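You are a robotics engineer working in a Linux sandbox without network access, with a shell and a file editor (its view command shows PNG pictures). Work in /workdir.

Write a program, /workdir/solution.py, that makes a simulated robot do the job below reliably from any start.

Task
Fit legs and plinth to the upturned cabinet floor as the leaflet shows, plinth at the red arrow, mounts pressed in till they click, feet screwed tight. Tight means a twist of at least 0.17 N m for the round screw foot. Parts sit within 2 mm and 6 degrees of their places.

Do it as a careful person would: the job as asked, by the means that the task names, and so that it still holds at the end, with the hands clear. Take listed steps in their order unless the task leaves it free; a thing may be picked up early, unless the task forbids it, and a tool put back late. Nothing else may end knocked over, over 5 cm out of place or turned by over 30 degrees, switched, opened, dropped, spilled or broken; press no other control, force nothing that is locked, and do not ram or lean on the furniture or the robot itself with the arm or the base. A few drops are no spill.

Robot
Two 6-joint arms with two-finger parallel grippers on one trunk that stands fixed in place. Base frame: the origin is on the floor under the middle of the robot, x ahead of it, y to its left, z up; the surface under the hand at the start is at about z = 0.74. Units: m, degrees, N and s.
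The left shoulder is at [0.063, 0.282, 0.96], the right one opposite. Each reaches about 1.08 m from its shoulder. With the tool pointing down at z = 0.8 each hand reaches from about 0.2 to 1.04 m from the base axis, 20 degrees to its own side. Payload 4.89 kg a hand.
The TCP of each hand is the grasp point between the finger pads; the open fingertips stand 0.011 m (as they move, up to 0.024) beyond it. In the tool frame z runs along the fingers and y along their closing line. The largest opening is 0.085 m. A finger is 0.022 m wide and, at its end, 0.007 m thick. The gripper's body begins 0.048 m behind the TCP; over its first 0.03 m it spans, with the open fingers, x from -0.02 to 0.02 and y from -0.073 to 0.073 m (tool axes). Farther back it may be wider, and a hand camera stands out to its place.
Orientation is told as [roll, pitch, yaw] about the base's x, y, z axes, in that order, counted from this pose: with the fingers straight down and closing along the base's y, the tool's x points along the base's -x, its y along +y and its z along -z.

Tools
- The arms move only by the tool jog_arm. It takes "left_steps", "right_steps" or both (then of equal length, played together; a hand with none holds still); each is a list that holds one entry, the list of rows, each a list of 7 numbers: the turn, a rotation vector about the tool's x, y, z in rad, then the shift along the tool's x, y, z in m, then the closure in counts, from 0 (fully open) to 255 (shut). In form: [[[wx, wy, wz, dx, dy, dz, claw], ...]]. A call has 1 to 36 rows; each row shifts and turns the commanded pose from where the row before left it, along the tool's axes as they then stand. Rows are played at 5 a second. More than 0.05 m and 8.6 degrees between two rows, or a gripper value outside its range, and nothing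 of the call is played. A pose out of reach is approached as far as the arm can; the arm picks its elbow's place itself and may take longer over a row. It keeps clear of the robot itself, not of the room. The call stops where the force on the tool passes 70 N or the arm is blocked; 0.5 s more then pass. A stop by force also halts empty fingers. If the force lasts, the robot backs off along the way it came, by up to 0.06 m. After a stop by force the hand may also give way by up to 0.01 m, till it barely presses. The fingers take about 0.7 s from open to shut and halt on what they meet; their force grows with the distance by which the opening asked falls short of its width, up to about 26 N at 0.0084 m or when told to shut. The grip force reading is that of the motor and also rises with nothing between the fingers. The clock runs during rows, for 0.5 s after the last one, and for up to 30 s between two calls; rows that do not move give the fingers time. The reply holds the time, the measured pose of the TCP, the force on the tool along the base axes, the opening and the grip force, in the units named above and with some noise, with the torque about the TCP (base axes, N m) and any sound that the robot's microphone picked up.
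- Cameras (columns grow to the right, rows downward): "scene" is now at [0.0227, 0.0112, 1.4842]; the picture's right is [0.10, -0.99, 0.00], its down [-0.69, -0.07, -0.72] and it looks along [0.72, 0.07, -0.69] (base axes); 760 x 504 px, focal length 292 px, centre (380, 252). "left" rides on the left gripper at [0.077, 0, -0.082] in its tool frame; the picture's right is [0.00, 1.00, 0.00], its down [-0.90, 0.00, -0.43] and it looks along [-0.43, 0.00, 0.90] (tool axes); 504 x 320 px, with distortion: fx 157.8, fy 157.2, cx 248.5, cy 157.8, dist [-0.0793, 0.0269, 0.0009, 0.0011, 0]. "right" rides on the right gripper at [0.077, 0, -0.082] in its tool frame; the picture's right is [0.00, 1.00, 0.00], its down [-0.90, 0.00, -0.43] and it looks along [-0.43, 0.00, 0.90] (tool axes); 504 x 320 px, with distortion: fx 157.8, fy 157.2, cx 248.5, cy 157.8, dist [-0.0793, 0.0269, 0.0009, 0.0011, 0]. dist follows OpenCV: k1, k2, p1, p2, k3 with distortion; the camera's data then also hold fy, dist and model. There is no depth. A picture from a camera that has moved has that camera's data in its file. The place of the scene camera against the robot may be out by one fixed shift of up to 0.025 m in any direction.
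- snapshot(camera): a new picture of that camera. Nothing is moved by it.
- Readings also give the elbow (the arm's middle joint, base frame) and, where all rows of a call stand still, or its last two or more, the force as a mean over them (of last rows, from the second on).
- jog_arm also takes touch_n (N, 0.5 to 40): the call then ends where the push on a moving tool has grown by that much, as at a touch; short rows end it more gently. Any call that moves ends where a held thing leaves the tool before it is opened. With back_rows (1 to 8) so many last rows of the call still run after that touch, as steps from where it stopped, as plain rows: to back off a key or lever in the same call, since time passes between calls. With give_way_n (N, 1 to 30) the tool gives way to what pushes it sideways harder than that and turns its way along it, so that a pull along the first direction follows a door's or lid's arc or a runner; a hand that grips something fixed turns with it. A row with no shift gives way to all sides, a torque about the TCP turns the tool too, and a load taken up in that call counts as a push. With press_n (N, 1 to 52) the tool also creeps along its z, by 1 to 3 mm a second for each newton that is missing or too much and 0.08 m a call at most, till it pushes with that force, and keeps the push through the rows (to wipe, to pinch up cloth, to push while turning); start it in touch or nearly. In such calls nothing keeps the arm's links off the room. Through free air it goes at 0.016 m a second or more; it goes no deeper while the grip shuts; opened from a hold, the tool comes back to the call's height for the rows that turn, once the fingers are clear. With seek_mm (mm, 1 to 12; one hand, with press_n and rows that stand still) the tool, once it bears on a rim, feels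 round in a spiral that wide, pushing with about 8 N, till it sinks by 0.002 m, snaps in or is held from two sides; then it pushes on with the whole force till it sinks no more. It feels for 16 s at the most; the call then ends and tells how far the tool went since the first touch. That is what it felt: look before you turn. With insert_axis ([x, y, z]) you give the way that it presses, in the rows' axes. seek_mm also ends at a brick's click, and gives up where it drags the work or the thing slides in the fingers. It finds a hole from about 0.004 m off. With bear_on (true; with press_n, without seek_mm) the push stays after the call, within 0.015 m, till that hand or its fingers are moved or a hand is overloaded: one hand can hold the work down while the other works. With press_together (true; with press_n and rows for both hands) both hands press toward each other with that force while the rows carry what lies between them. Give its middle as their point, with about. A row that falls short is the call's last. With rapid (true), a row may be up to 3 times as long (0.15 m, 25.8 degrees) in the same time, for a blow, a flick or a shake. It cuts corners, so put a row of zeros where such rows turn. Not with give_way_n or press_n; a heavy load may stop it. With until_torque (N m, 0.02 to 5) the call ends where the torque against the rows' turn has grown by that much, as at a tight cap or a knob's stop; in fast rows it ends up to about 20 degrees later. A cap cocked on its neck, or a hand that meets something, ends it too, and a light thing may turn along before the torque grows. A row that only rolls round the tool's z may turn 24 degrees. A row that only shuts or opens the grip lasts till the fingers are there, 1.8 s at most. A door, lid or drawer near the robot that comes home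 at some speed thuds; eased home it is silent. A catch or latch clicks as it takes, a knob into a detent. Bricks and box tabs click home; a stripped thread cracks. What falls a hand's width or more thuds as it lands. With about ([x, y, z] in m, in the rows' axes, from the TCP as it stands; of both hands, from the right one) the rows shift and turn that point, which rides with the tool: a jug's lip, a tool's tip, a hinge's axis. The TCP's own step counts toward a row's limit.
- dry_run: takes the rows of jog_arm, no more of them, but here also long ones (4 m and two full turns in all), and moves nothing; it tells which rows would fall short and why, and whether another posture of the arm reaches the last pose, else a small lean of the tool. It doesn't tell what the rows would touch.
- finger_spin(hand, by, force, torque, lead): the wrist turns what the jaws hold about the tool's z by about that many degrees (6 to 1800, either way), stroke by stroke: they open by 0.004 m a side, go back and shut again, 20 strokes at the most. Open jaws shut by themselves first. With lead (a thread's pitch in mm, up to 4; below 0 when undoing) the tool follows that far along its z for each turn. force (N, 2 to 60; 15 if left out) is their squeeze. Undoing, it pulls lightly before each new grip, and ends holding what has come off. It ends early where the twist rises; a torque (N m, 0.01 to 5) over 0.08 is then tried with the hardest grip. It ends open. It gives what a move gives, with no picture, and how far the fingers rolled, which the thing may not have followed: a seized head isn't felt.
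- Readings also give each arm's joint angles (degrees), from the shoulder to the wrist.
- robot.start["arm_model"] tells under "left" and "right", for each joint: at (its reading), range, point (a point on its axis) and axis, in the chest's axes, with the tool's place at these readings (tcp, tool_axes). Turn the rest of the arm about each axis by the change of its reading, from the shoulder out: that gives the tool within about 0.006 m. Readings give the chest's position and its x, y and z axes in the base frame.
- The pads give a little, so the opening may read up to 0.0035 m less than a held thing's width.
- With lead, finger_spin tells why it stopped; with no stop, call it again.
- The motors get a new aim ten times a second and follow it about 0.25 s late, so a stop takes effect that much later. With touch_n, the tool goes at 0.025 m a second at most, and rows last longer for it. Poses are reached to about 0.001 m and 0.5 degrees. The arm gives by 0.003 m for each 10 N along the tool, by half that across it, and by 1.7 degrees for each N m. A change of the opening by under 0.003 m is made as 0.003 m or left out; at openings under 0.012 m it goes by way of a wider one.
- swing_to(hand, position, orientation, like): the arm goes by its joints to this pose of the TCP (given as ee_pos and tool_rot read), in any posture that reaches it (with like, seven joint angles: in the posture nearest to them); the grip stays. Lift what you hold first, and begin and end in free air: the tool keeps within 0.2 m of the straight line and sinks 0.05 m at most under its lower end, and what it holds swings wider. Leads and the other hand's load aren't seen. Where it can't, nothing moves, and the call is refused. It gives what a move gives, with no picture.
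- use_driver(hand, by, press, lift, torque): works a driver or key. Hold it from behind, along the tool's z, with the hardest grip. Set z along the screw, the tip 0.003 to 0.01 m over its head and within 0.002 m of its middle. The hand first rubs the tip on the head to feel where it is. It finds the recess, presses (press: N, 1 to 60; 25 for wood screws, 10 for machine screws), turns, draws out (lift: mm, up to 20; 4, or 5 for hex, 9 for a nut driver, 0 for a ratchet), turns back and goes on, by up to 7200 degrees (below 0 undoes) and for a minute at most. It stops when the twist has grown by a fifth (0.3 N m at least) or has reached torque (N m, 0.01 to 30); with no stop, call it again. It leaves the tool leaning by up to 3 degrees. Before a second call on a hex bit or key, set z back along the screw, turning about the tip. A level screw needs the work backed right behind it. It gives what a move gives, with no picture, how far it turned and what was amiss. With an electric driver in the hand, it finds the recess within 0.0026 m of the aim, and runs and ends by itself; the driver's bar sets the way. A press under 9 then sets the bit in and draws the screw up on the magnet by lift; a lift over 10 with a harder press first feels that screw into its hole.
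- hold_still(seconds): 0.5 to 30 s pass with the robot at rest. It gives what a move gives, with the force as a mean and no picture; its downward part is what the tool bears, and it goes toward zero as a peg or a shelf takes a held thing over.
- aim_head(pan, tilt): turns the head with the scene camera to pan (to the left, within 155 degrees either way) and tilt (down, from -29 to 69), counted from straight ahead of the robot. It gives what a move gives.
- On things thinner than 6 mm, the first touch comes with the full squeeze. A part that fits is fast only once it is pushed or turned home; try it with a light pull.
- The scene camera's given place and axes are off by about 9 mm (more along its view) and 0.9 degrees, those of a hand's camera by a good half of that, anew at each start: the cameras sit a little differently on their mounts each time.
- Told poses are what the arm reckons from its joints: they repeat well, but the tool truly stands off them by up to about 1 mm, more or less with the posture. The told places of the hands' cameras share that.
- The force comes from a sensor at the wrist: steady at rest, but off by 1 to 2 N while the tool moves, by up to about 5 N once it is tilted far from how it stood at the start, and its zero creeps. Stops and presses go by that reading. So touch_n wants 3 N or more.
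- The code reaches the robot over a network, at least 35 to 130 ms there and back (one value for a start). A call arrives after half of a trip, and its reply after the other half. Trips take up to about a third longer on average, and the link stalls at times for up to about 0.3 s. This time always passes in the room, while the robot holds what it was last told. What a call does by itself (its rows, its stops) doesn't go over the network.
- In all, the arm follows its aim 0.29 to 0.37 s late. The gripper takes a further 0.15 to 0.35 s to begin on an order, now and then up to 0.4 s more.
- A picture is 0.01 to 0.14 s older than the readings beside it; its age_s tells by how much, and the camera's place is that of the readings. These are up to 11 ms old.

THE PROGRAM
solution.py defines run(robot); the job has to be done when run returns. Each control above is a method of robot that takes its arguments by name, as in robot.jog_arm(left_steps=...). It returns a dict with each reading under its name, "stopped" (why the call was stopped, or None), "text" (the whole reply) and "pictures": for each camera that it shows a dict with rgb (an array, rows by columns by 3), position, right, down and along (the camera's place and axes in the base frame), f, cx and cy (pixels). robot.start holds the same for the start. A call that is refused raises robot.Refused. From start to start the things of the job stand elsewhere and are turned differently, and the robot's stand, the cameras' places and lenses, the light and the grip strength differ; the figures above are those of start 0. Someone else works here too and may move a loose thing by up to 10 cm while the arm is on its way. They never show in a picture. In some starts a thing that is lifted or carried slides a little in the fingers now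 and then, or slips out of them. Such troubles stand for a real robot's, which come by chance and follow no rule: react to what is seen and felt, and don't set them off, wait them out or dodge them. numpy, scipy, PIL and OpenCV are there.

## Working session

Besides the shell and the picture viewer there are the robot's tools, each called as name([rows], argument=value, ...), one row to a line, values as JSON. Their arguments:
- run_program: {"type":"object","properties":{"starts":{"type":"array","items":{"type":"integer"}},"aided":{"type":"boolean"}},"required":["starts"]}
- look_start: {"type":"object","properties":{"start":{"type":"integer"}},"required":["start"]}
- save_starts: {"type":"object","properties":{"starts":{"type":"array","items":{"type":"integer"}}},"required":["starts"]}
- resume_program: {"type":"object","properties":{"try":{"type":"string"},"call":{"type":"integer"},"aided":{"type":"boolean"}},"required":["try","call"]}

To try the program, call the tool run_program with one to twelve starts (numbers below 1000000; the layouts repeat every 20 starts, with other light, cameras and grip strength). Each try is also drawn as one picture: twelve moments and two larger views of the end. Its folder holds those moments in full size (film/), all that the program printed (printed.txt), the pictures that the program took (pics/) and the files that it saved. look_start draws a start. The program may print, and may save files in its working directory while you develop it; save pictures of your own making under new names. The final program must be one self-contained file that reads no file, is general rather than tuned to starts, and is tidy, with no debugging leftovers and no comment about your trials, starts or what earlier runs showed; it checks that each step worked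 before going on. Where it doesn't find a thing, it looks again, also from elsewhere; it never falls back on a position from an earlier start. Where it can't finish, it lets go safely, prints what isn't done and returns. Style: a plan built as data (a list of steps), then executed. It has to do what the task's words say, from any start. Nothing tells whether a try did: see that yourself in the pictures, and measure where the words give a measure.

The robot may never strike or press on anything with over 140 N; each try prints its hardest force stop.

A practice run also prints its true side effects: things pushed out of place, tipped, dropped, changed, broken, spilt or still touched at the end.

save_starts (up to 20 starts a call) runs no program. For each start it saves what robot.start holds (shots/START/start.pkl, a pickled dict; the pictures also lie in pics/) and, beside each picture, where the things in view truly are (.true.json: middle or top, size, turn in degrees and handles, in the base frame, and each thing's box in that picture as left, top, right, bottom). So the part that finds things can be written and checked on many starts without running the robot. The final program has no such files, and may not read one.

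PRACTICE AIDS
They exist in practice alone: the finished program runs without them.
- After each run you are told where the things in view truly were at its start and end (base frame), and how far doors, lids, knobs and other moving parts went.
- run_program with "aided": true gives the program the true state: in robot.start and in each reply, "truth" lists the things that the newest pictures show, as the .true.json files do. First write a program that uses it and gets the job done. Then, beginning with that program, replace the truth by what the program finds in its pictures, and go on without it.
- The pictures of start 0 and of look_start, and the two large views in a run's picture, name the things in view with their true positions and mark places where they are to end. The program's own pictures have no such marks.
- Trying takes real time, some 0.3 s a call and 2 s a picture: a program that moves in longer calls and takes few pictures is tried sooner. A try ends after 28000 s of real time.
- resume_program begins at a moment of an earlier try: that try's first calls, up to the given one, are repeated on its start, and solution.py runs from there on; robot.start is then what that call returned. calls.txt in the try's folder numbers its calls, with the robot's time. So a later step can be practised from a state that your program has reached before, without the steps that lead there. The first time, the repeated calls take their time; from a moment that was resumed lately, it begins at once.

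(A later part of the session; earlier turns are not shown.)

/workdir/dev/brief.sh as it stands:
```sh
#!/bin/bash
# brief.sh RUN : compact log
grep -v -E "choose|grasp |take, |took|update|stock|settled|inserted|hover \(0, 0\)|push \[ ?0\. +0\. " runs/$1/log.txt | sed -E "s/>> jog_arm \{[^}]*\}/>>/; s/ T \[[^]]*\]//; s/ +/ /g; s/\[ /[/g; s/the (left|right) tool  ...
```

```bash
cd /workdir; for r in 107 112; do dev/brief.sh 016_start$r | grep -v -E "measure|inspect|hover|FIT" | sed -E "s/ bias \[[^]]*\]//; s/ gap [0-9.]+//; s/push \[[^]]*\]/push/; s/it sank and bears again, or is held from two sides/SANK/; s/ tool (left|right) \[[^]]*\]/ \1/"; echo; done
```

```text
 113 180.7 gauge 0.36 [0.1 0.2 0.1] [0.5 0.5 0.2] z 914 err [-0.4 -0. -0.3] tilt 50.5/50 yaw 90/-89.0
 117 190.6 seat 0.63 floor [0.5 -0. 0. ] 0.0 host [0.1 0. 0. ] -0.0 right [0.5 -0.5 0.2] err [0.4 -0.2 -0.1] tilt 0.0/1 yaw -90/90.0
 122 198.7 push 4 short 15.7 F [-0.3 -0.2 1. ] [2.8 0.8 10.7] [0.1 -0. 0. ]
 123 206.6 >> [': [-0.0014, 0.0027, -0.0096]', 'SANK
 123 206.6 sought h 1.0 F [0.7 0. 2.8] [-0.1 -0.9 1. ] [0.6 0.2 0.4]
 127 212.5 push 4 short 13.7 F [-1.4 -0.2 0.5] [-0.3 0. 8.8] [-0. 0.2 -0.1]
 128 215.2 >> [': [0.0002, 0.0001, -0.0079]', 'SANK
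 128 215.2 sought h 0.6 F [-1. 0. 1.4] [-0.2 -0.4 0.6] [-0.6 -0.6 -0.1]
 130 220.2 >> ['heard: snap']
 130 220.2 push 38 short 19.6 F [-1.9 -0.9 3.2] [-0.4 0.1 -2.4] [-0.5 -0.5 -0.2]
 146 247.2 !! fetch the mount is no longer where it was
 146 247.2 RECOVER
 149 251.9 SEARCH
 197 323.3 gauge 0.52 [-0.5 0.3 -0.9] [-0.5 1. -0. ] z 913 err [0.2 -0.3 -0.5] tilt 51.4/51 yaw -70/111.0
 203 335.0 seat 0.50 floor [-0.4 0.1 -0. ] 0.2 host [0. 0. 0.] 0.0 right [-0.4 -15.6 0. ] err [-0. -0.2 0.1] tilt 0.4/0 yaw 90/-90.0
 206 341.4 push 4 short 15.7 F [-0.9 -0.1 0.2] [0.2 -3.3 10.7] [-0. 0. -0.1]
 207 348.4 >> [': [-0.0033, 0.0001, -0.0097]', 'SANK
 207 348.4 sought h 1.1 F [-0.6 0.4 1.7] [0.1 0.1 1.1] [-0.2 0.1 -0.6]
 214 357.7 push 4 short 14.0 F [-1.3 0.3 -0.4] [-0. -0.3 8.7] [-0.1 0.2 0.3]
 215 362.0 >> [': [-0.0005, 0.0001, -0.0076]', 'SANK
 215 362.0 sought h 1.1 F [0.1 0.3 1.4] [0.3 0.4 1.1] [-0.3 0.1 0.2]
 217 366.8 >> ['heard: snap']
 217 366.8 push 38 short 19.9 F [-1.9 -0.1 2.8] [0.6 -0.6 -2.1] [-0.9 -0.3 0.2]
 253 423.6 gauge 0.53 [-0.1 0.1 -0.3] [0.1 0. -0.5] z 919 err [0.3 -0.6 0.7] tilt 50.2/50 yaw 180/90.0
 256 431.7 seat 0.50 floor [0.8 -0.6 -0. ] -0.2 host [-0.4 0.6 0. ] 0.5 right [-0.1 -0.1 -0.5] err [-0.2 -0.1 0.7] tilt 0.2/0 yaw -0/-90.0
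 261 439.9 push 4 short 22.6 F [-1.3 0.1 -0.2] [2.3 1. 17.2] [-0.2 0.1 0.1]
 262 443.6 >> [': [-0.0015, -0.0009, -0.0161]', 'SANK
 262 443.6 sought h -0.0 F [-1. -0.4 0.6] [0.7 0.5 -0. ] [-0. 0. 0.1]
 269 455.8 push 4 short 5.5 F [-0.1 -0.3 0.7] [0.3 0.4 -0. ] [-0. -0.1 -0.4]
 309 519.1 gauge 0.50 [2.2 0.1 -2. ] [-1.2 0.6 -1.6] z 916 err [-0.3 0.1 0.4] tilt 51.0/50 yaw -178/-180.0
 312 527.1 seat 0.53 floor [0.1 0.1 0. ] -0.0 host [-0.3 0.3 0. ] 0.4 left [-0.8 -0.8 -1.6] err [0.4 0.1 1.1] tilt 0.4/1 yaw -0/-2.0
 318 535.8 push 4 short 24.2 F [-0.4 -1.3 0.4] [0.3 -3.9 19.7] [0.4 -0.1 0.2]
 319 543.0 >> [': [-0.0018, 0.0045, -0.0189]', 'SANK
 319 543.0 sought h 0.8 F [0.4 -1.3 0.2] [-2.2 1.2 0.8] [0.9 0.6 0.7]
 326 552.1 push 4 short 22.7 F [-0.4 -0.6 -0.2] [-0.7 -0.1 17.7] [-0.1 0.3 0.2]
 327 556.1 >> [': [-0.0006, 0.001, -0.0167]', 'SANK
 327 556.1 sought h 0.7 F [0. -1.5 -0.2] [-1.6 1.8 0.7] [0.9 0.7 1.9]
 369 621.6 gauge 0.56 [0.9 0.6 1.3] [0.2 0.5 -0.2] z 912 err [-0.6 -0.9 -0.9] tilt 50.2/50 yaw -90/-90.0
 372 625.4 seat 0.57 floor [-0.8 -0.3 0. ] -0.0 host [0.6 0.9 0. ] 0.8 right [0.2 -0.8 179.6] err [0.3 -0.8 0.2] tilt 0.3/1 yaw -90/-90.0
 374 630.7 push 4 short 43.1 F [0. 0.7 1.1] [3.1 1.2 38.3] [0.2 0. 0.1]
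 375 648.1 >> [': [0.0047, 0.001, -0.0001]']
 375 648.1 sought h 38.3 F [-1.9 -1.6 7.8] [2.2 5.6 38.3] [-0.7 0. 0.1]
 384 665.2 push 4 short 4.6 F [-0.1 0.5 1.6] [0.1 -0.5 0.6] [-0.1 -0.4 -0.4]
 423 730.3 gauge 0.53 [-0. -0.6 -0.6] [-0.2 0.7 -0.6] z 911 err [-1.9 0.3 -0.6] tilt 50.5/51 yaw 91/91.0
 426 738.0 seat 0.20 floor [-0.2 0.2 0. ] 0.0 host [0. 0. 0.] -0.0 left [-0.2 6.4 -0.9] err [1.4 -0.5 -0.2] tilt 0.1/1 yaw -90/-90.0
 431 746.2 push 4 short 43.4 F [-0.1 -1.5 1.2] [-0.4 -3. 38.2] [0.2 0. -0.1]
 432 763.6 >> [': [0.005, 0.0026, 0.0008]']
 432 763.6 sought h 38.7 F [-3.6 -3.3 6.2] [-3.1 1.8 38.7] [-0.3 0. -0.1]
 441 780.4 push 4 short 5.3 F [-0.3 -2.2 1. ] [-0.1 -0.5 0.6] [0.2 0. -0. ]
 480 847.8 gauge 0.52 [-1.9 -0. 0.1] [1.1 -3.8 -1.9] z 913 err [-0.3 0.2 -0.9] tilt 51.1/51 yaw 164/44.0
 483 851.8 seat 0.25 floor [0.4 0.2 0. ] 0.1 host [0. 0. 0.] 0.0 right [1. 3.7 -162. ] err [-0.1 -0.7 0.3] tilt 0.1/1 yaw 170/75.0
 488 861.6 push 4 short 5.2 F [0. 0.9 0.7] [2.8 0.8 12.3] [0. 0.4 0.2]
 493 870.5 push 4 short 4.8 F [-1.4 0.5 0.6] [0.1 -0.4 12. ] [-0.2 0.1 -0.2]
 532 936.6 gauge 0.60 [-0.3 0.1 -0.2] [-0.2 -0.2 -0.1] z 1001 err [-0.3 -1.1 0.8] tilt 50.0/50 yaw 160/160.0
 537 945.7 seat 0.79 floor [-0.6 0.3 0. ] 0.0 host [-0. -0.1 0. ] 0.0 right [-0.3 0.2 90. ] err [0.3 0.1 1.6] tilt 0.1/0 yaw -90/-90.0
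 542 957.2 push 4 short 6.4 F [0.5 0.6 -2.8] [2.2 0.1 1. ] [-0.4 0. 0. ]
 548 968.8 push 4 short 6.1 F [-0.2 0. -2.1] [1.1 0.1 1. ] [-0.3 -0.2 0. ]
 589 1034.6 gauge 0.40 [-1.3 0.2 1.6] [1. 0.3 0.8] z 973 err [-1.8 -0.5 -0.7] tilt 138.9/139 yaw -5/-5.0
 589 1034.6 HAND_OVER
 616 1085.3 gauge 0.45 [0.6 0. 0.8] [0. 0.1 -0.1] z 941 err [0.3 -0.5 -0.3] tilt 50.0/50 yaw 0/0.0
 619 1090.5 seat 0.61 floor [0.7 -0.2 0. ] -0.0 host [-0.5 -1.2 0. ] 0.0 right [0. 0.3 90.1] err [-0.2 0.3 -0.7] tilt 0.4/0 yaw 90/90.0
 624 1106.4 push 4 short 4.7 F [0. 0.5 0.3] [1.4 -0.7 -0.3] [0.1 -0. 0.1]
 630 1117.5 push 4 short 44.8 F [0.5 0.3 -1.1] [0.5 -0.1 39.5] [0.1 -0.1 0.1]
 631 1137.2 >> [': [-0.0001, 0.0033, -0.0003]']
 631 1137.2 sought h -0.8 F [1.7 2.1 7.6] [3.9 -0.6 -0.8] [-0.4 0.1 0.3]
 639 1150.5 END wall 1425

 103 165.5 gauge 0.32 [-0.6 0.8 -0.3] [0.4 -0.3 -0.4] z 912 err [0.6 -0.9 0.1] tilt 50.4/50 yaw -90/90.0
 107 175.1 seat 0.71 floor [0.7 0.3 0. ] -0.2 host [0. -0. 0.] -0.0 right [0.4 0.2 0. ] err [0.6 0.3 1. ] tilt 0.1/1 yaw 90/-90.0
 112 182.6 push 4 short 15.3 F [0.4 -0.1 0.5] [3.4 1.1 10.2] [0. -0. -0.2]
 113 188.3 >> [': [0.0011, -0.0032, -0.0098]', 'SANK
 113 188.3 sought h 0.6 F [0. -0.3 1.9] [0.1 -0. 0.6] [0.1 0.2 -0.2]
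 120 198.2 push 4 short 5.6 F [-0.4 -0.1 1. ] [-0.2 -0.3 0.4] [0.1 0.2 -0.2]
 121 201.7 >> ['heard: snap']
 121 201.7 push 38 short 0.0 F [-9.5 -5.2 35.5] [-0. -0.5 -1.6] [-0.3 0.1 -0.1]
 123 204.8 push 12 short 37.0 F [-0.2 -0.2 2.1] 
 161 259.8 gauge 0.40 [-0.1 0.8 -0.2] [0.7 -0. -1.2] z 914 err [0.4 -1.3 0.5] tilt 50.8/50 yaw -88/-90.0
 165 269.2 seat 0.69 floor [-0.3 0. 0. ] 0.1 host [0. -0. 0.] 0.0 right [0.7 -0.1 -1. ] err [0.3 0.4 0.8] tilt 0.1/1 yaw 90/89.0
 170 276.6 push 4 short 14.6 F [0.2 -0.1 0.8] [0.2 -3.5 10.8] [-0.1 -0. 0. ]
 171 283.9 >> [': [-0.003, -0.0006, -0.0098]', 'SANK
 171 283.9 sought h 1.0 F [0.6 0.5 1.7] [-0.3 -0.2 1. ] [0.4 0.4 0.5]
 178 292.5 push 4 short 12.8 F [-1.2 -0.7 0.4] [-0.1 -0.3 8. ] [-0. 0.4 0. ]
 179 310.2 >> [': [-0.0012, 0.0003, -0.0001]']
 179 310.2 sought h 0.7 F [-0.5 2.1 5.2] [0.5 0.7 0.7] [-0.3 -0.2 0.5]
 181 315.3 >> ['heard: snap']
 181 315.3 push 38 short 20.2 F [0.8 3. 2.2] [0.6 0.9 -1.8] [-0.5 0.1 0.6]
 220 374.2 gauge 0.53 [0.2 0.5 0.5] [0.8 0.1 3.2] z 918 err [-0.2 -1.6 0.3] tilt 50.8/50 yaw 178/0.0
 223 382.0 seat 0.43 floor [-0.8 1. 0. ] -0.1 host [-0.1 -0.3 0. ] -0.4 right [0.6 -0.2 3.8] err [-0.1 -0.4 0.8] tilt 0.2/1 yaw 1/-176.0
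 228 389.1 push 4 short 23.7 F [0.3 0.1 1.2] [4.2 1.5 18.9] [0.2 0.3 -0.1]
 229 396.1 >> [': [-0.0032, -0.0011, -0.019]', 'SANK
 229 396.1 sought h -0.4 F [0.1 -0.6 1.3] [0.7 -0.5 -0.4] [-1. 0.3 -2.1]
 236 405.2 push 4 short 19.7 F [0.1 -0.9 1.1] [0.4 -0.9 14.7] [-0.1 0.4 -0.5]
 237 412.4 >> [': [-0.0003, 0.0006, -0.015]', 'SANK
 237 412.4 sought h -0.3 F [-0.3 -0.1 1.5] [0.2 -0.7 -0.3] [-0.8 0.3 -3.5]
 278 471.3 gauge 0.53 [-0.6 0.3 -0.2] [0.9 0.5 2. ] z 920 err [-0. -0.9 0.5] tilt 51.2/50 yaw -93/179.0
 281 478.9 seat 0.48 floor [0.1 -0.4 0. ] -0.0 host [-0.8 0. 0. ] -0.2 right [1.3 -0.8 2. ] err [0.1 -0.2 1.2] tilt 0.5/1 yaw 90/2.0
 286 486.2 push 4 short 23.4 F [0. -0.1 1.2] [0.2 -4.4 18.6] [-0.3 -0.3 0.2]
 287 493.0 >> [': [-0.003, -0.0011, -0.0186]', 'SANK
 287 493.0 sought h -0.2 F [0. 0.2 1.8] [-1. -1. -0.2] [0.3 -0.2 -1.1]
 294 502.1 push 4 short 20.3 F [0.9 -1.1 0.9] [-0.5 -0.3 14.5] [-0.2 -0.1 -0.1]
 295 521.4 >> [': [0.0, -0.0003, -0.0001]']
 295 521.4 sought h -0.4 F [-1.9 -4.5 7.9] [-0.8 -0.7 -0.4] [-0.2 -0.2 -2.1]
 336 578.5 gauge 0.62 [-0.9 0.8 0.5] [-0.4 -0.1 -0.1] z 912 err [0.2 -1.5 0.7] tilt 49.8/50 yaw 89/90.0
 339 586.0 seat 0.44 floor [-0.4 -0.3 0. ] -0.0 host [-0.7 0.2 0. ] -0.6 right [-0.4 0.1 0.1] err [-0.5 0.2 0.5] tilt 0.0/0 yaw -90/-90.0
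 344 593.8 push 4 short 42.8 F [0.3 -1. 1.1] [3.8 1.5 38.4] [0. -0.1 -0.2]
 345 611.0 >> [': [0.0081, -0.008, -0.0001]']
 345 611.0 sought h 38.3 F [-0.5 1.5 7.6] [11.2 9.7 38.3] [-0.3 0.9 -0. ]
 354 627.8 push 4 short 5.3 F [0.1 -0.2 1.2] [0.5 -0.1 0.3] [0. 0. -0.]
 398 692.5 gauge 0.50 [-1. 0.3 3. ] [0.3 3.5 0.3] z 913 err [0.4 -0.3 -0.1] tilt 49.9/50 yaw -91/-91.0
 398 692.5 HAND_OVER
 398 692.5 PUT_DOWN
 401 706.3 push 5 short 16.4 F [0.1 -0.6 1. ] 
 403 709.4 !! carry the catch has to be taken another way
 403 709.4 RECOVER
 405 711.6 SEARCH
 453 779.2 gauge 0.57 [-0.4 0.5 1. ] [-2.4 -0.3 -0.1] z 911 err [1.5 0.5 0.4] tilt 52.8/53 yaw 110/111.0
 456 785.7 seat 0.57 floor [-1. -0.5 0. ] -0.0 host [0.3 0.5 0. ] -0.2 left [-2.2 -6.7 -0.2] err [0.3 1.8 -0.9] tilt 0.2/0 yaw -90/-90.0
 461 793.5 push 4 short 42.3 F [0. 0.8 1.3] [1. -2.9 37.6] [-0. -0.3 0.2]
 462 810.8 >> [': [-0.0015, -0.0066, 0.0]']
 462 810.8 sought h 37.3 F [1.3 2.2 8. ] [7.2 -4.7 37.3] [0.3 0.3 0.3]
 471 827.5 push 4 short 4.8 F [-1.1 0.4 1.6] [0.5 1.6 -0.3] [-0.1 0.3 -0.2]
 512 894.3 gauge 0.30 [-0.8 0.8 0.5] [0.6 -3.1 -8.2] z 916 err [0.9 -0.9 -0.2] tilt 50.7/50 yaw -179/64.0
 515 902.1 seat 0.42 floor [0.6 0.9 0. ] -0.0 host [-0. -0.2 0. ] -1.1 right [0.5 3.3 -28.4] err [-38.1 -255. 152.5] tilt 0.4/2 yaw -30/-2.0
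 521 912.8 push 4 short 5.5 F [-0.3 -0.8 0.6] [3.6 0.4 12.6] [0. 0.3 0. ]
 527 921.6 push 4 short 4.7 F [0.4 -0.2 1.1] [0.4 -0.1 11.9] [-0.1 0.4 0.4]
 570 985.7 gauge 0.60 [-0.2 0.5 -1.3] [-0. -0.4 0.1] z 1002 err [-0.5 -1.6 0.8] tilt 51.6/52 yaw -11/-11.0
 574 992.4 seat 0.79 floor [-0. 0.2 -0. ] -0.2 host [0. 0. 0.] -0.0 right [-0.4 -14.7 90.3] err [-0.4 -0.7 0.9] tilt 0.3/0 yaw -90/-90.0
 579 1003.8 push 4 short 5.2 F [0. -0.5 -1.5] [3. -0.4 0.3] [-0.2 0. -0.1]
 585 1015.0 push 4 short 5.0 F [-1. -0.4 -1.6] [0.6 0. 0.1] [-0.3 0. -0.1]
 625 1079.1 gauge 0.43 [0.5 0.3 0.3] [-0.3 -0.3 0.2] z 943 err [1. 0.8 -0.3] tilt 53.8/54 yaw 17/-163.0
 629 1089.6 seat 0.56 floor [0.2 -0.3 -0. ] 0.2 host [-0.5 0.6 0. ] -0.1 left [-0.4 -21.6 89.9] err [0.3 1.5 -0.4] tilt 0.2/0 yaw -90/90.0
 634 1097.6 push 4 short 52.8 F [0.1 -0.8 1.1] [1.3 -0.1 48.7] [0.1 0.1 0.3]
 635 1106.5 >> [': [0.0012, -0.0002, -0.0493]', 'SANK
 635 1106.5 sought h -1.4 F [0.2 0. 0.4] [2.7 1.1 -1.4] [-0.1 -1.5 -0.2]
 639 1115.5 push 4 short 44.2 F [0.1 -1.3 1.5] [0.8 0. 39.1] [-0.1 0.1 -0.1]
 640 1120.2 >> [': [0.0009, -0.0003, -0.039]', 'SANK
 640 1120.2 sought h -1.4 F [0.8 -0.1 1.8] [2.8 0.6 -1.4] [-0.2 -1.4 -0.3]
 646 1130.8 END wall 1447
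```

```bash
cd /workdir; grep -E "stroke|SCREW|pop" runs/014_start106/log.txt | cut -c1-170 | sed -n 1,45p; grep -c stroke runs/014_start*/log.txt; grep -B6 -A2 "pop" runs/014_start*/log.txt | cut -c1-220 | head -60
```

```text
 527  790.0    SCREW
 528  794.7      stroke span 330 to go 2364 turned 330 False F0 [ 1.2  2.  -0.1] F [-4.7  2.3  2.2] T [0.3  0.44 0.04] gap 51.1 twist 0.04 lean 1
 544  830.3      stroke span 330 to go 1710 turned 330 False F0 [ 0.  -0.2  2.8] F [-0.1 -0.1  4.9] T [ 0.15 -0.01  0.06] gap 50.8 twist 0.06 lean 1
 548  843.7      stroke span 330 to go 1380 turned 330 False F0 [-0.4 -0.1 -0.1] F [-0.4 -0.3  5. ] T [-0.05 -0.06  0.05] gap 50.4 twist 0.05 lean 0
 552  856.8      stroke span 330 to go 1050 turned 330 False F0 [ 0.  -0.2 -0.1] F [-0.4 -0.1  3. ] T [ 0.07 -0.04  0.04] gap 51.1 twist 0.04 lean 0
 556  869.7      stroke span 330 to go 720 turned 330 False F0 [-0.2 -0.3  2.8] F [-0.4 -0.2  4.6] T [-0.04 -0.02  0.05] gap 50.4 twist 0.05 lean 0
 563  900.0      stroke span 330 to go 390 turned 330 False F0 [ 0.2  0.3 -0.2] F [0.9 0.1 0. ] T [-0.03 -0.23  0.05] gap 50.8 twist 0.05 lean 1
 585  939.9      stroke span 330 to go 60 turned 181 True F0 [ 0.  -0.3  2.2] F [ 2.4 -3.8  4.8] T [-0.15 -0.05  0.3 ] gap 51.1 twist 0.30 lean 0
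 629 1007.2    SCREW
 630 1011.9      stroke span 330 to go 2489 turned 330 False F0 [0.9 1.7 0. ] F [-1.2  1.   2.8] T [0.14 0.27 0.05] gap 51.1 twist 0.05 lean 0
 645 1045.7      stroke span 330 to go 1774 turned 330 False F0 [-0.1  0.2  0.3] F [-1.4  1.8  2.4] T [0.08 0.12 0.04] gap 50.4 twist 0.04 lean 0
 649 1058.8      stroke span 330 to go 1444 turned 330 False F0 [0.1 0.  0. ] F [-0.2  1.7  4.3] T [0.02 0.   0.06] gap 50.8 twist 0.06 lean 0
 653 1071.8      stroke span 330 to go 1114 turned 330 False F0 [ 0.  -0.1 -0.4] F [-0.9  2.   3.6] T [0.14 0.16 0.04] gap 51.1 twist 0.04 lean 0
 657 1084.9      stroke span 330 to go 784 turned 330 False F0 [0.  0.4 2.4] F [-0.5  1.6  4.7] T [-0.02  0.03  0.04] gap 50.4 twist 0.04 lean 0
 663 1110.8      stroke span 330 to go 454 turned 330 False F0 [ 0.1  0.3 -0.4] F [-0.6  2.   0.4] T [0.11 0.27 0.05] gap 50.8 twist 0.05 lean 0
 681 1146.2      stroke span 330 to go 124 turned 178 True F0 [-0.1  0.2 -0.5] F [-2.3  1.2  4.8] T [0.11 0.19 0.3 ] gap 51.1 twist 0.30 lean 0
 725 1214.9    SCREW
 727 1225.0      stroke span 330 to go 2127 turned 330 False F0 [ 0.5 -1.   0. ] F [ 2.1 -2.5  8.7] T [0.08 0.   0.02] gap 51.1 twist 0.03 lean 7
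 742 1259.2      stroke span 330 to go 2041 turned 330 False F0 [-0.3 -1.3 -0.1] F [ 0.5 -0.6  2.4] T [ 0.2  -0.04  0.04] gap 50.8 twist 0.04 lean 0
 746 1272.0      stroke span 330 to go 1711 turned 330 False F0 [-0.1 -1.9 -1.1] F [ 1.5 -0.8  2.2] T [ 0.23 -0.06  0.04] gap 50.4 twist 0.04 lean 0
 750 1285.1      stroke span 330 to go 1381 turned 330 False F0 [ 0.1 -2.  -0.9] F [-0.4 -0.7  2.9] T [0.2  0.04 0.04] gap 50.8 twist 0.04 lean 0
 754 1298.3      stroke span 330 to go 1051 turned 330 False F0 [ 0.5 -1.3 -1.3] F [ 0.4 -0.5  2.3] T [ 0.18 -0.05  0.04] gap 50.8 twist 0.04 lean 0
 758 1311.4      stroke span 330 to go 721 turned 330 False F0 [-0.1 -1.1 -0.9] F [ 1.  -0.7  2.2] T [0.32 0.02 0.03] gap 50.4 twist 0.03 lean 0
 765 1341.0      stroke span 330 to go 391 turned 330 False F0 [-0.1 -1.2 -0.7] F [-0.7  2.5 -0.5] T [ 0.46 -0.03  0.04] gap 50.8 twist 0.04 lean 0
 785 1378.3      stroke span 330 to go 61 turned 179 True F0 [ 0.1 -0.7 -1.7] F [ 1.3 -1.5  1.7] T [ 0.2  -0.21  0.31] gap 51.1 twist 0.31 lean 0
 829 1441.5    SCREW
 830 1446.2      stroke span 330 to go 2475 turned 330 False F0 [ 1.  -2.3  1.1] F [ 3.1 -2.5  5.7] T [ 0.07 -0.13  0.03] gap 51.1 twist 0.03 lean 0
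 845 1481.3      stroke span 330 to go 2374 turned 330 False F0 [ 0.  -1.1 -0.7] F [-0.7 -2.8  3.2] T [ 0.13 -0.15  0.03] gap 50.8 twist 0.03 lean 0
 849 1494.8      stroke span 330 to go 2044 turned 330 False F0 [-0.4 -1.4 -1. ] F [ 0.8 -1.2  1.5] T [ 0.14 -0.03  0.02] gap 50.4 twist 0.02 lean 0
 853 1508.2      stroke span 330 to go 1714 turned 330 False F0 [ 0.  -1.2 -1.3] F [ 0.7 -1.9  0.7] T [ 0.14 -0.11  0.04] gap 51.1 twist 0.04 lean 0
 857 1521.5      stroke span 330 to go 1384 turned 330 False F0 [-1.  -1.6 -1.3] F [ 0.9 -1.9  2. ] T [0.19 0.03 0.02] gap 50.4 twist 0.02 lean 0
 861 1534.3      stroke span 330 to go 1054 turned 330 False F0 [-0.1 -0.7 -0.8] F [-0.1 -1.6  2.1] T [ 0.22 -0.14  0.03] gap 50.4 twist 0.03 lean 0
 865 1547.2      stroke span 330 to go 724 turned 330 False F0 [-0.7 -1.4 -1.1] F [ 0.4 -0.7  1.3] T [ 0.17 -0.05  0.03] gap 51.1 twist 0.03 lean 0
 889 1584.7      stroke span 330 to go 394 turned 182 True F0 [ 0.1 -0.6 -1.7] F [-0.2 -1.1  2.2] T [ 0.26 -0.13  0.31] gap 50.4 twist 0.31 lean 0
runs/014_start101/log.txt:0
runs/014_start106/log.txt:30
runs/014_start107/log.txt:0
runs/014_start110/log.txt:0
runs/014_start112/log.txt:15
runs/014_start115/log.txt:0
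runs/014_start118/log.txt:9
runs/014_start119/log.txt:62
runs/014_start112/log.txt-1195 1662.9    seat 0.35 [0.6 0.  0. ] yaw 0.1 tool right [ 801.8 -126.9  936.9] [ -0.2  -0.1 179.8]
runs/014_start112/log.txt-1201 1668.3      grip 0.69 [0. 0. 0.] [0. 0. 0.] gap 51.2 err [-80.8 200.1 106.1] tilt 0/3 yaw -170/75.0
runs/014_start112/log.txt-1206 1675.6      push [ -0.  -0. -23.] 7 short 5.9 F [ 0.8 -0.5  1.5] T [0.1  0.12 0.02] gap 51.2 [-0.8 -0.2 12.9] [-0.1  0.4 -0.4]
runs/014_start112/log.txt-1209 1677.6      grip 0.69 [0. 0. 0.] [0. 0. 0.] gap 51.2 err [-80.  200.4  90. ] tilt 0/3 yaw -170/75.0
runs/014_start112/log.txt-1209 1677.6    inserted 12.9
runs/014_start112/log.txt-1209 1677.6    SCREW
runs/014_start112/log.txt:1210 1682.2        >> jog_arm {'until_torque': 0.16, 'rapid': True} ['heard: pop']
runs/014_start112/log.txt-1210 1682.2      stroke span 330 to go 2321 turned 330 False F0 [1.7 1.3 1.2] F [-3.2  2.2  5.6] T [0.32 0.43 0.03] gap 50.8 twist 0.03 lean 0
runs/014_start112/log.txt-1215 1689.3      measure 0.51 [ 1.3 -2.2 12.4] [ 0.9  0.4 -0.2] err [-83.2 201.9  89.5] tilt 1/3 yaw -170/75.0
--
runs/014_start112/log.txt-1395 1972.4      stroke span 330 to go 1726 turned 330 False F0 [-0.3  0.6  0.7] F [1.6 0.1 3.7] T [-0.13 -0.33  0.03] gap 50.0 twist 0.03 lean 1
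runs/014_start112/log.txt-1399 1984.9      stroke span 330 to go 1396 turned 330 False F0 [0.2 0.  3. ] F [ 1.8 -0.1  4.7] T [-0.04 -0.17  0.04] gap 50.8 twist 0.04 lean 0
runs/014_start112/log.txt-1403 1997.9      stroke span 330 to go 1066 turned 330 False F0 [0.  0.1 0.2] F [ 1.4 -0.6  4.6] T [ 0.   -0.17  0.03] gap 50.8 twist 0.03 lean 0
runs/014_start112/log.txt-1407 2010.6      stroke span 330 to go 736 turned 330 False F0 [ 0.  -0.4  0.6] F [2.3 0.6 4.1] T [-0.06 -0.22  0.02] gap 50.4 twist 0.02 lean 1
runs/014_start112/log.txt-1414 2038.9      stroke span 330 to go 406 turned 330 False F0 [0.  0.4 0.9] F [ 1.7 -2.2  0.3] T [ 0.04 -0.1   0.02] gap 50.8 twist 0.02 lean 1
runs/014_start112/log.txt-1421 2071.9      stroke span 330 to go 76 turned 330 False F0 [-0.3  0.3  0.3] F [ 1.2 -0.7  0.9] T [-0.03 -0.15  0.02] gap 50.8 twist 0.02 lean 0
runs/014_start112/log.txt:1441 2101.1        >> jog_arm {} ['heard: pop']
runs/014_start112/log.txt-1442 2102.2        >> hold_still {'seconds': 0.5} ['heard: snap']
runs/014_start112/log.txt:1450 2110.2        >> jog_arm {'until_torque': 0.16, 'rapid': False} ['heard: pop', 'stopped in row 4 (left hand): the torque grew by the amount asked; the commanded pose is now the measured one
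runs/014_start112/log.txt-1451 2111.3        >> hold_still {'seconds': 0.5} ['heard: snap']
runs/014_start112/log.txt:1452 2112.1        >> jog_arm {} ['heard: pop']
runs/014_start112/log.txt-1453 2113.2      stroke span 330 to go -254 turned 88 True F0 [0.2 0.5 2.9] F [ 6.2  2.6 11.2] T [ 0.02 -0.25  0.47] gap 50.4 twist 0.46 lean 1
runs/014_start112/log.txt-1459 2121.7      measure 0.17 [-0.1  0.6 13.1] [-0.4  0.1 -0.1] err [-2.6 -2.9 14.2] tilt 0/0 yaw 20/-79.0
--
runs/014_start118/log.txt- 685  982.0      grip 0.49 [0. 0. 0.] [0. 0. 0.] gap 50.8 err [ 1.  -0.6  1.6] tilt 0/4 yaw 168/83.0
runs/014_start118/log.txt- 690  989.3      push [ -0.   -0.  -24.2] 7 short 9.2 F [ 0.6 -0.9 -1.7] T [ 0.11 -0.14  0.02] gap 50.8 [-0.6 -0.  13.8] [-0.2  0.6 -0.1]
runs/014_start118/log.txt- 691  990.9      push [-0. -0. -8.] 7 short 7.9 F [ 1.  -1.   0.2] T [ 0.13 -0.17  0.03] gap 50.8 [-0.2  0.1 13.7] [-0.4  0.3 -0. ]
runs/014_start118/log.txt- 694  993.0      grip 0.49 [0. 0. 0.] [0. 0. 0.] gap 50.8 err [0.5 0.1 1.1] tilt 0/1 yaw 168/83.0
runs/014_start118/log.txt- 694  993.0    inserted 13.7
runs/014_start118/log.txt- 694  993.0    SCREW
runs/014_start118/log.txt: 695  997.6        >> jog_arm {'until_torque': 0.16, 'rapid': True} ['heard: pop']
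runs/014_start118/log.txt- 695  997.6      stroke span 340 to go 2474 turned 340 False F0 [ 0.8 -1.1 -0.4] F [ 0.9 -0.8  3.2] T [ 0.01 -0.17  0.03] gap 50.8 twist 0.03 lean 0
runs/014_start118/log.txt- 700 1004.9      measure 0.54 [ 0.3 -1.2 11.1] [0.5 0.2 0. ] err [ 0.3  0.1 -0.6] tilt 1/0 yaw 168/102.0
--
runs/014_start118/log.txt- 780 1175.4    seat 0.29 [-0.4  1.7  0. ] yaw 0.6 tool left [588.9  25.2 939.7] [ -0.1  -0.3 136.6]
runs/014_start118/log.txt- 786 1181.0      grip 0.53 [0. 0. 0.] [0. 0. 0.] gap 50.8 err [ 1.3 -0.9 -1.2] tilt 0/4 yaw 128/-84.0
runs/014_start118/log.txt- 791 1188.4      push [ -0.   -0.  -23.3] 7 short 8.5 F [1.5 0.3 2.2] T [-0.14  0.08  0.01] gap 50.8 [-1.1  0.4 11.6] [-0.2  0.2  0.1]
runs/014_start118/log.txt- 794 1190.4      grip 0.53 [0. 0. 0.] [0. 0. 0.] gap 50.8 err [ 0.3 -0.4 -1.3] tilt 0/1 yaw 128/-84.0
runs/014_start118/log.txt- 794 1190.4    inserted 11.7
runs/014_start118/log.txt- 794 1190.4    SCREW
runs/014_start118/log.txt: 795 1196.3        >> jog_arm {'until_torque': 0.16, 'rapid': True} ['heard: pop']
runs/014_start118/log.txt- 795 1196.3      stroke span 330 to go 2109 turned 330 False F0 [1.1 0.2 1.7] F [0.  3.  4.5] T [ 0.29 -0.02  0.04] gap 51.1 twist 0.03 lean 1
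runs/014_start118/log.txt- 800 1203.5      measure 0.38 [ 0.9  1.  11.3] [-0.2  0.  -0.3] err [-1.   0.2 -0.8] tilt 0/0 yaw 127/-55.0
```

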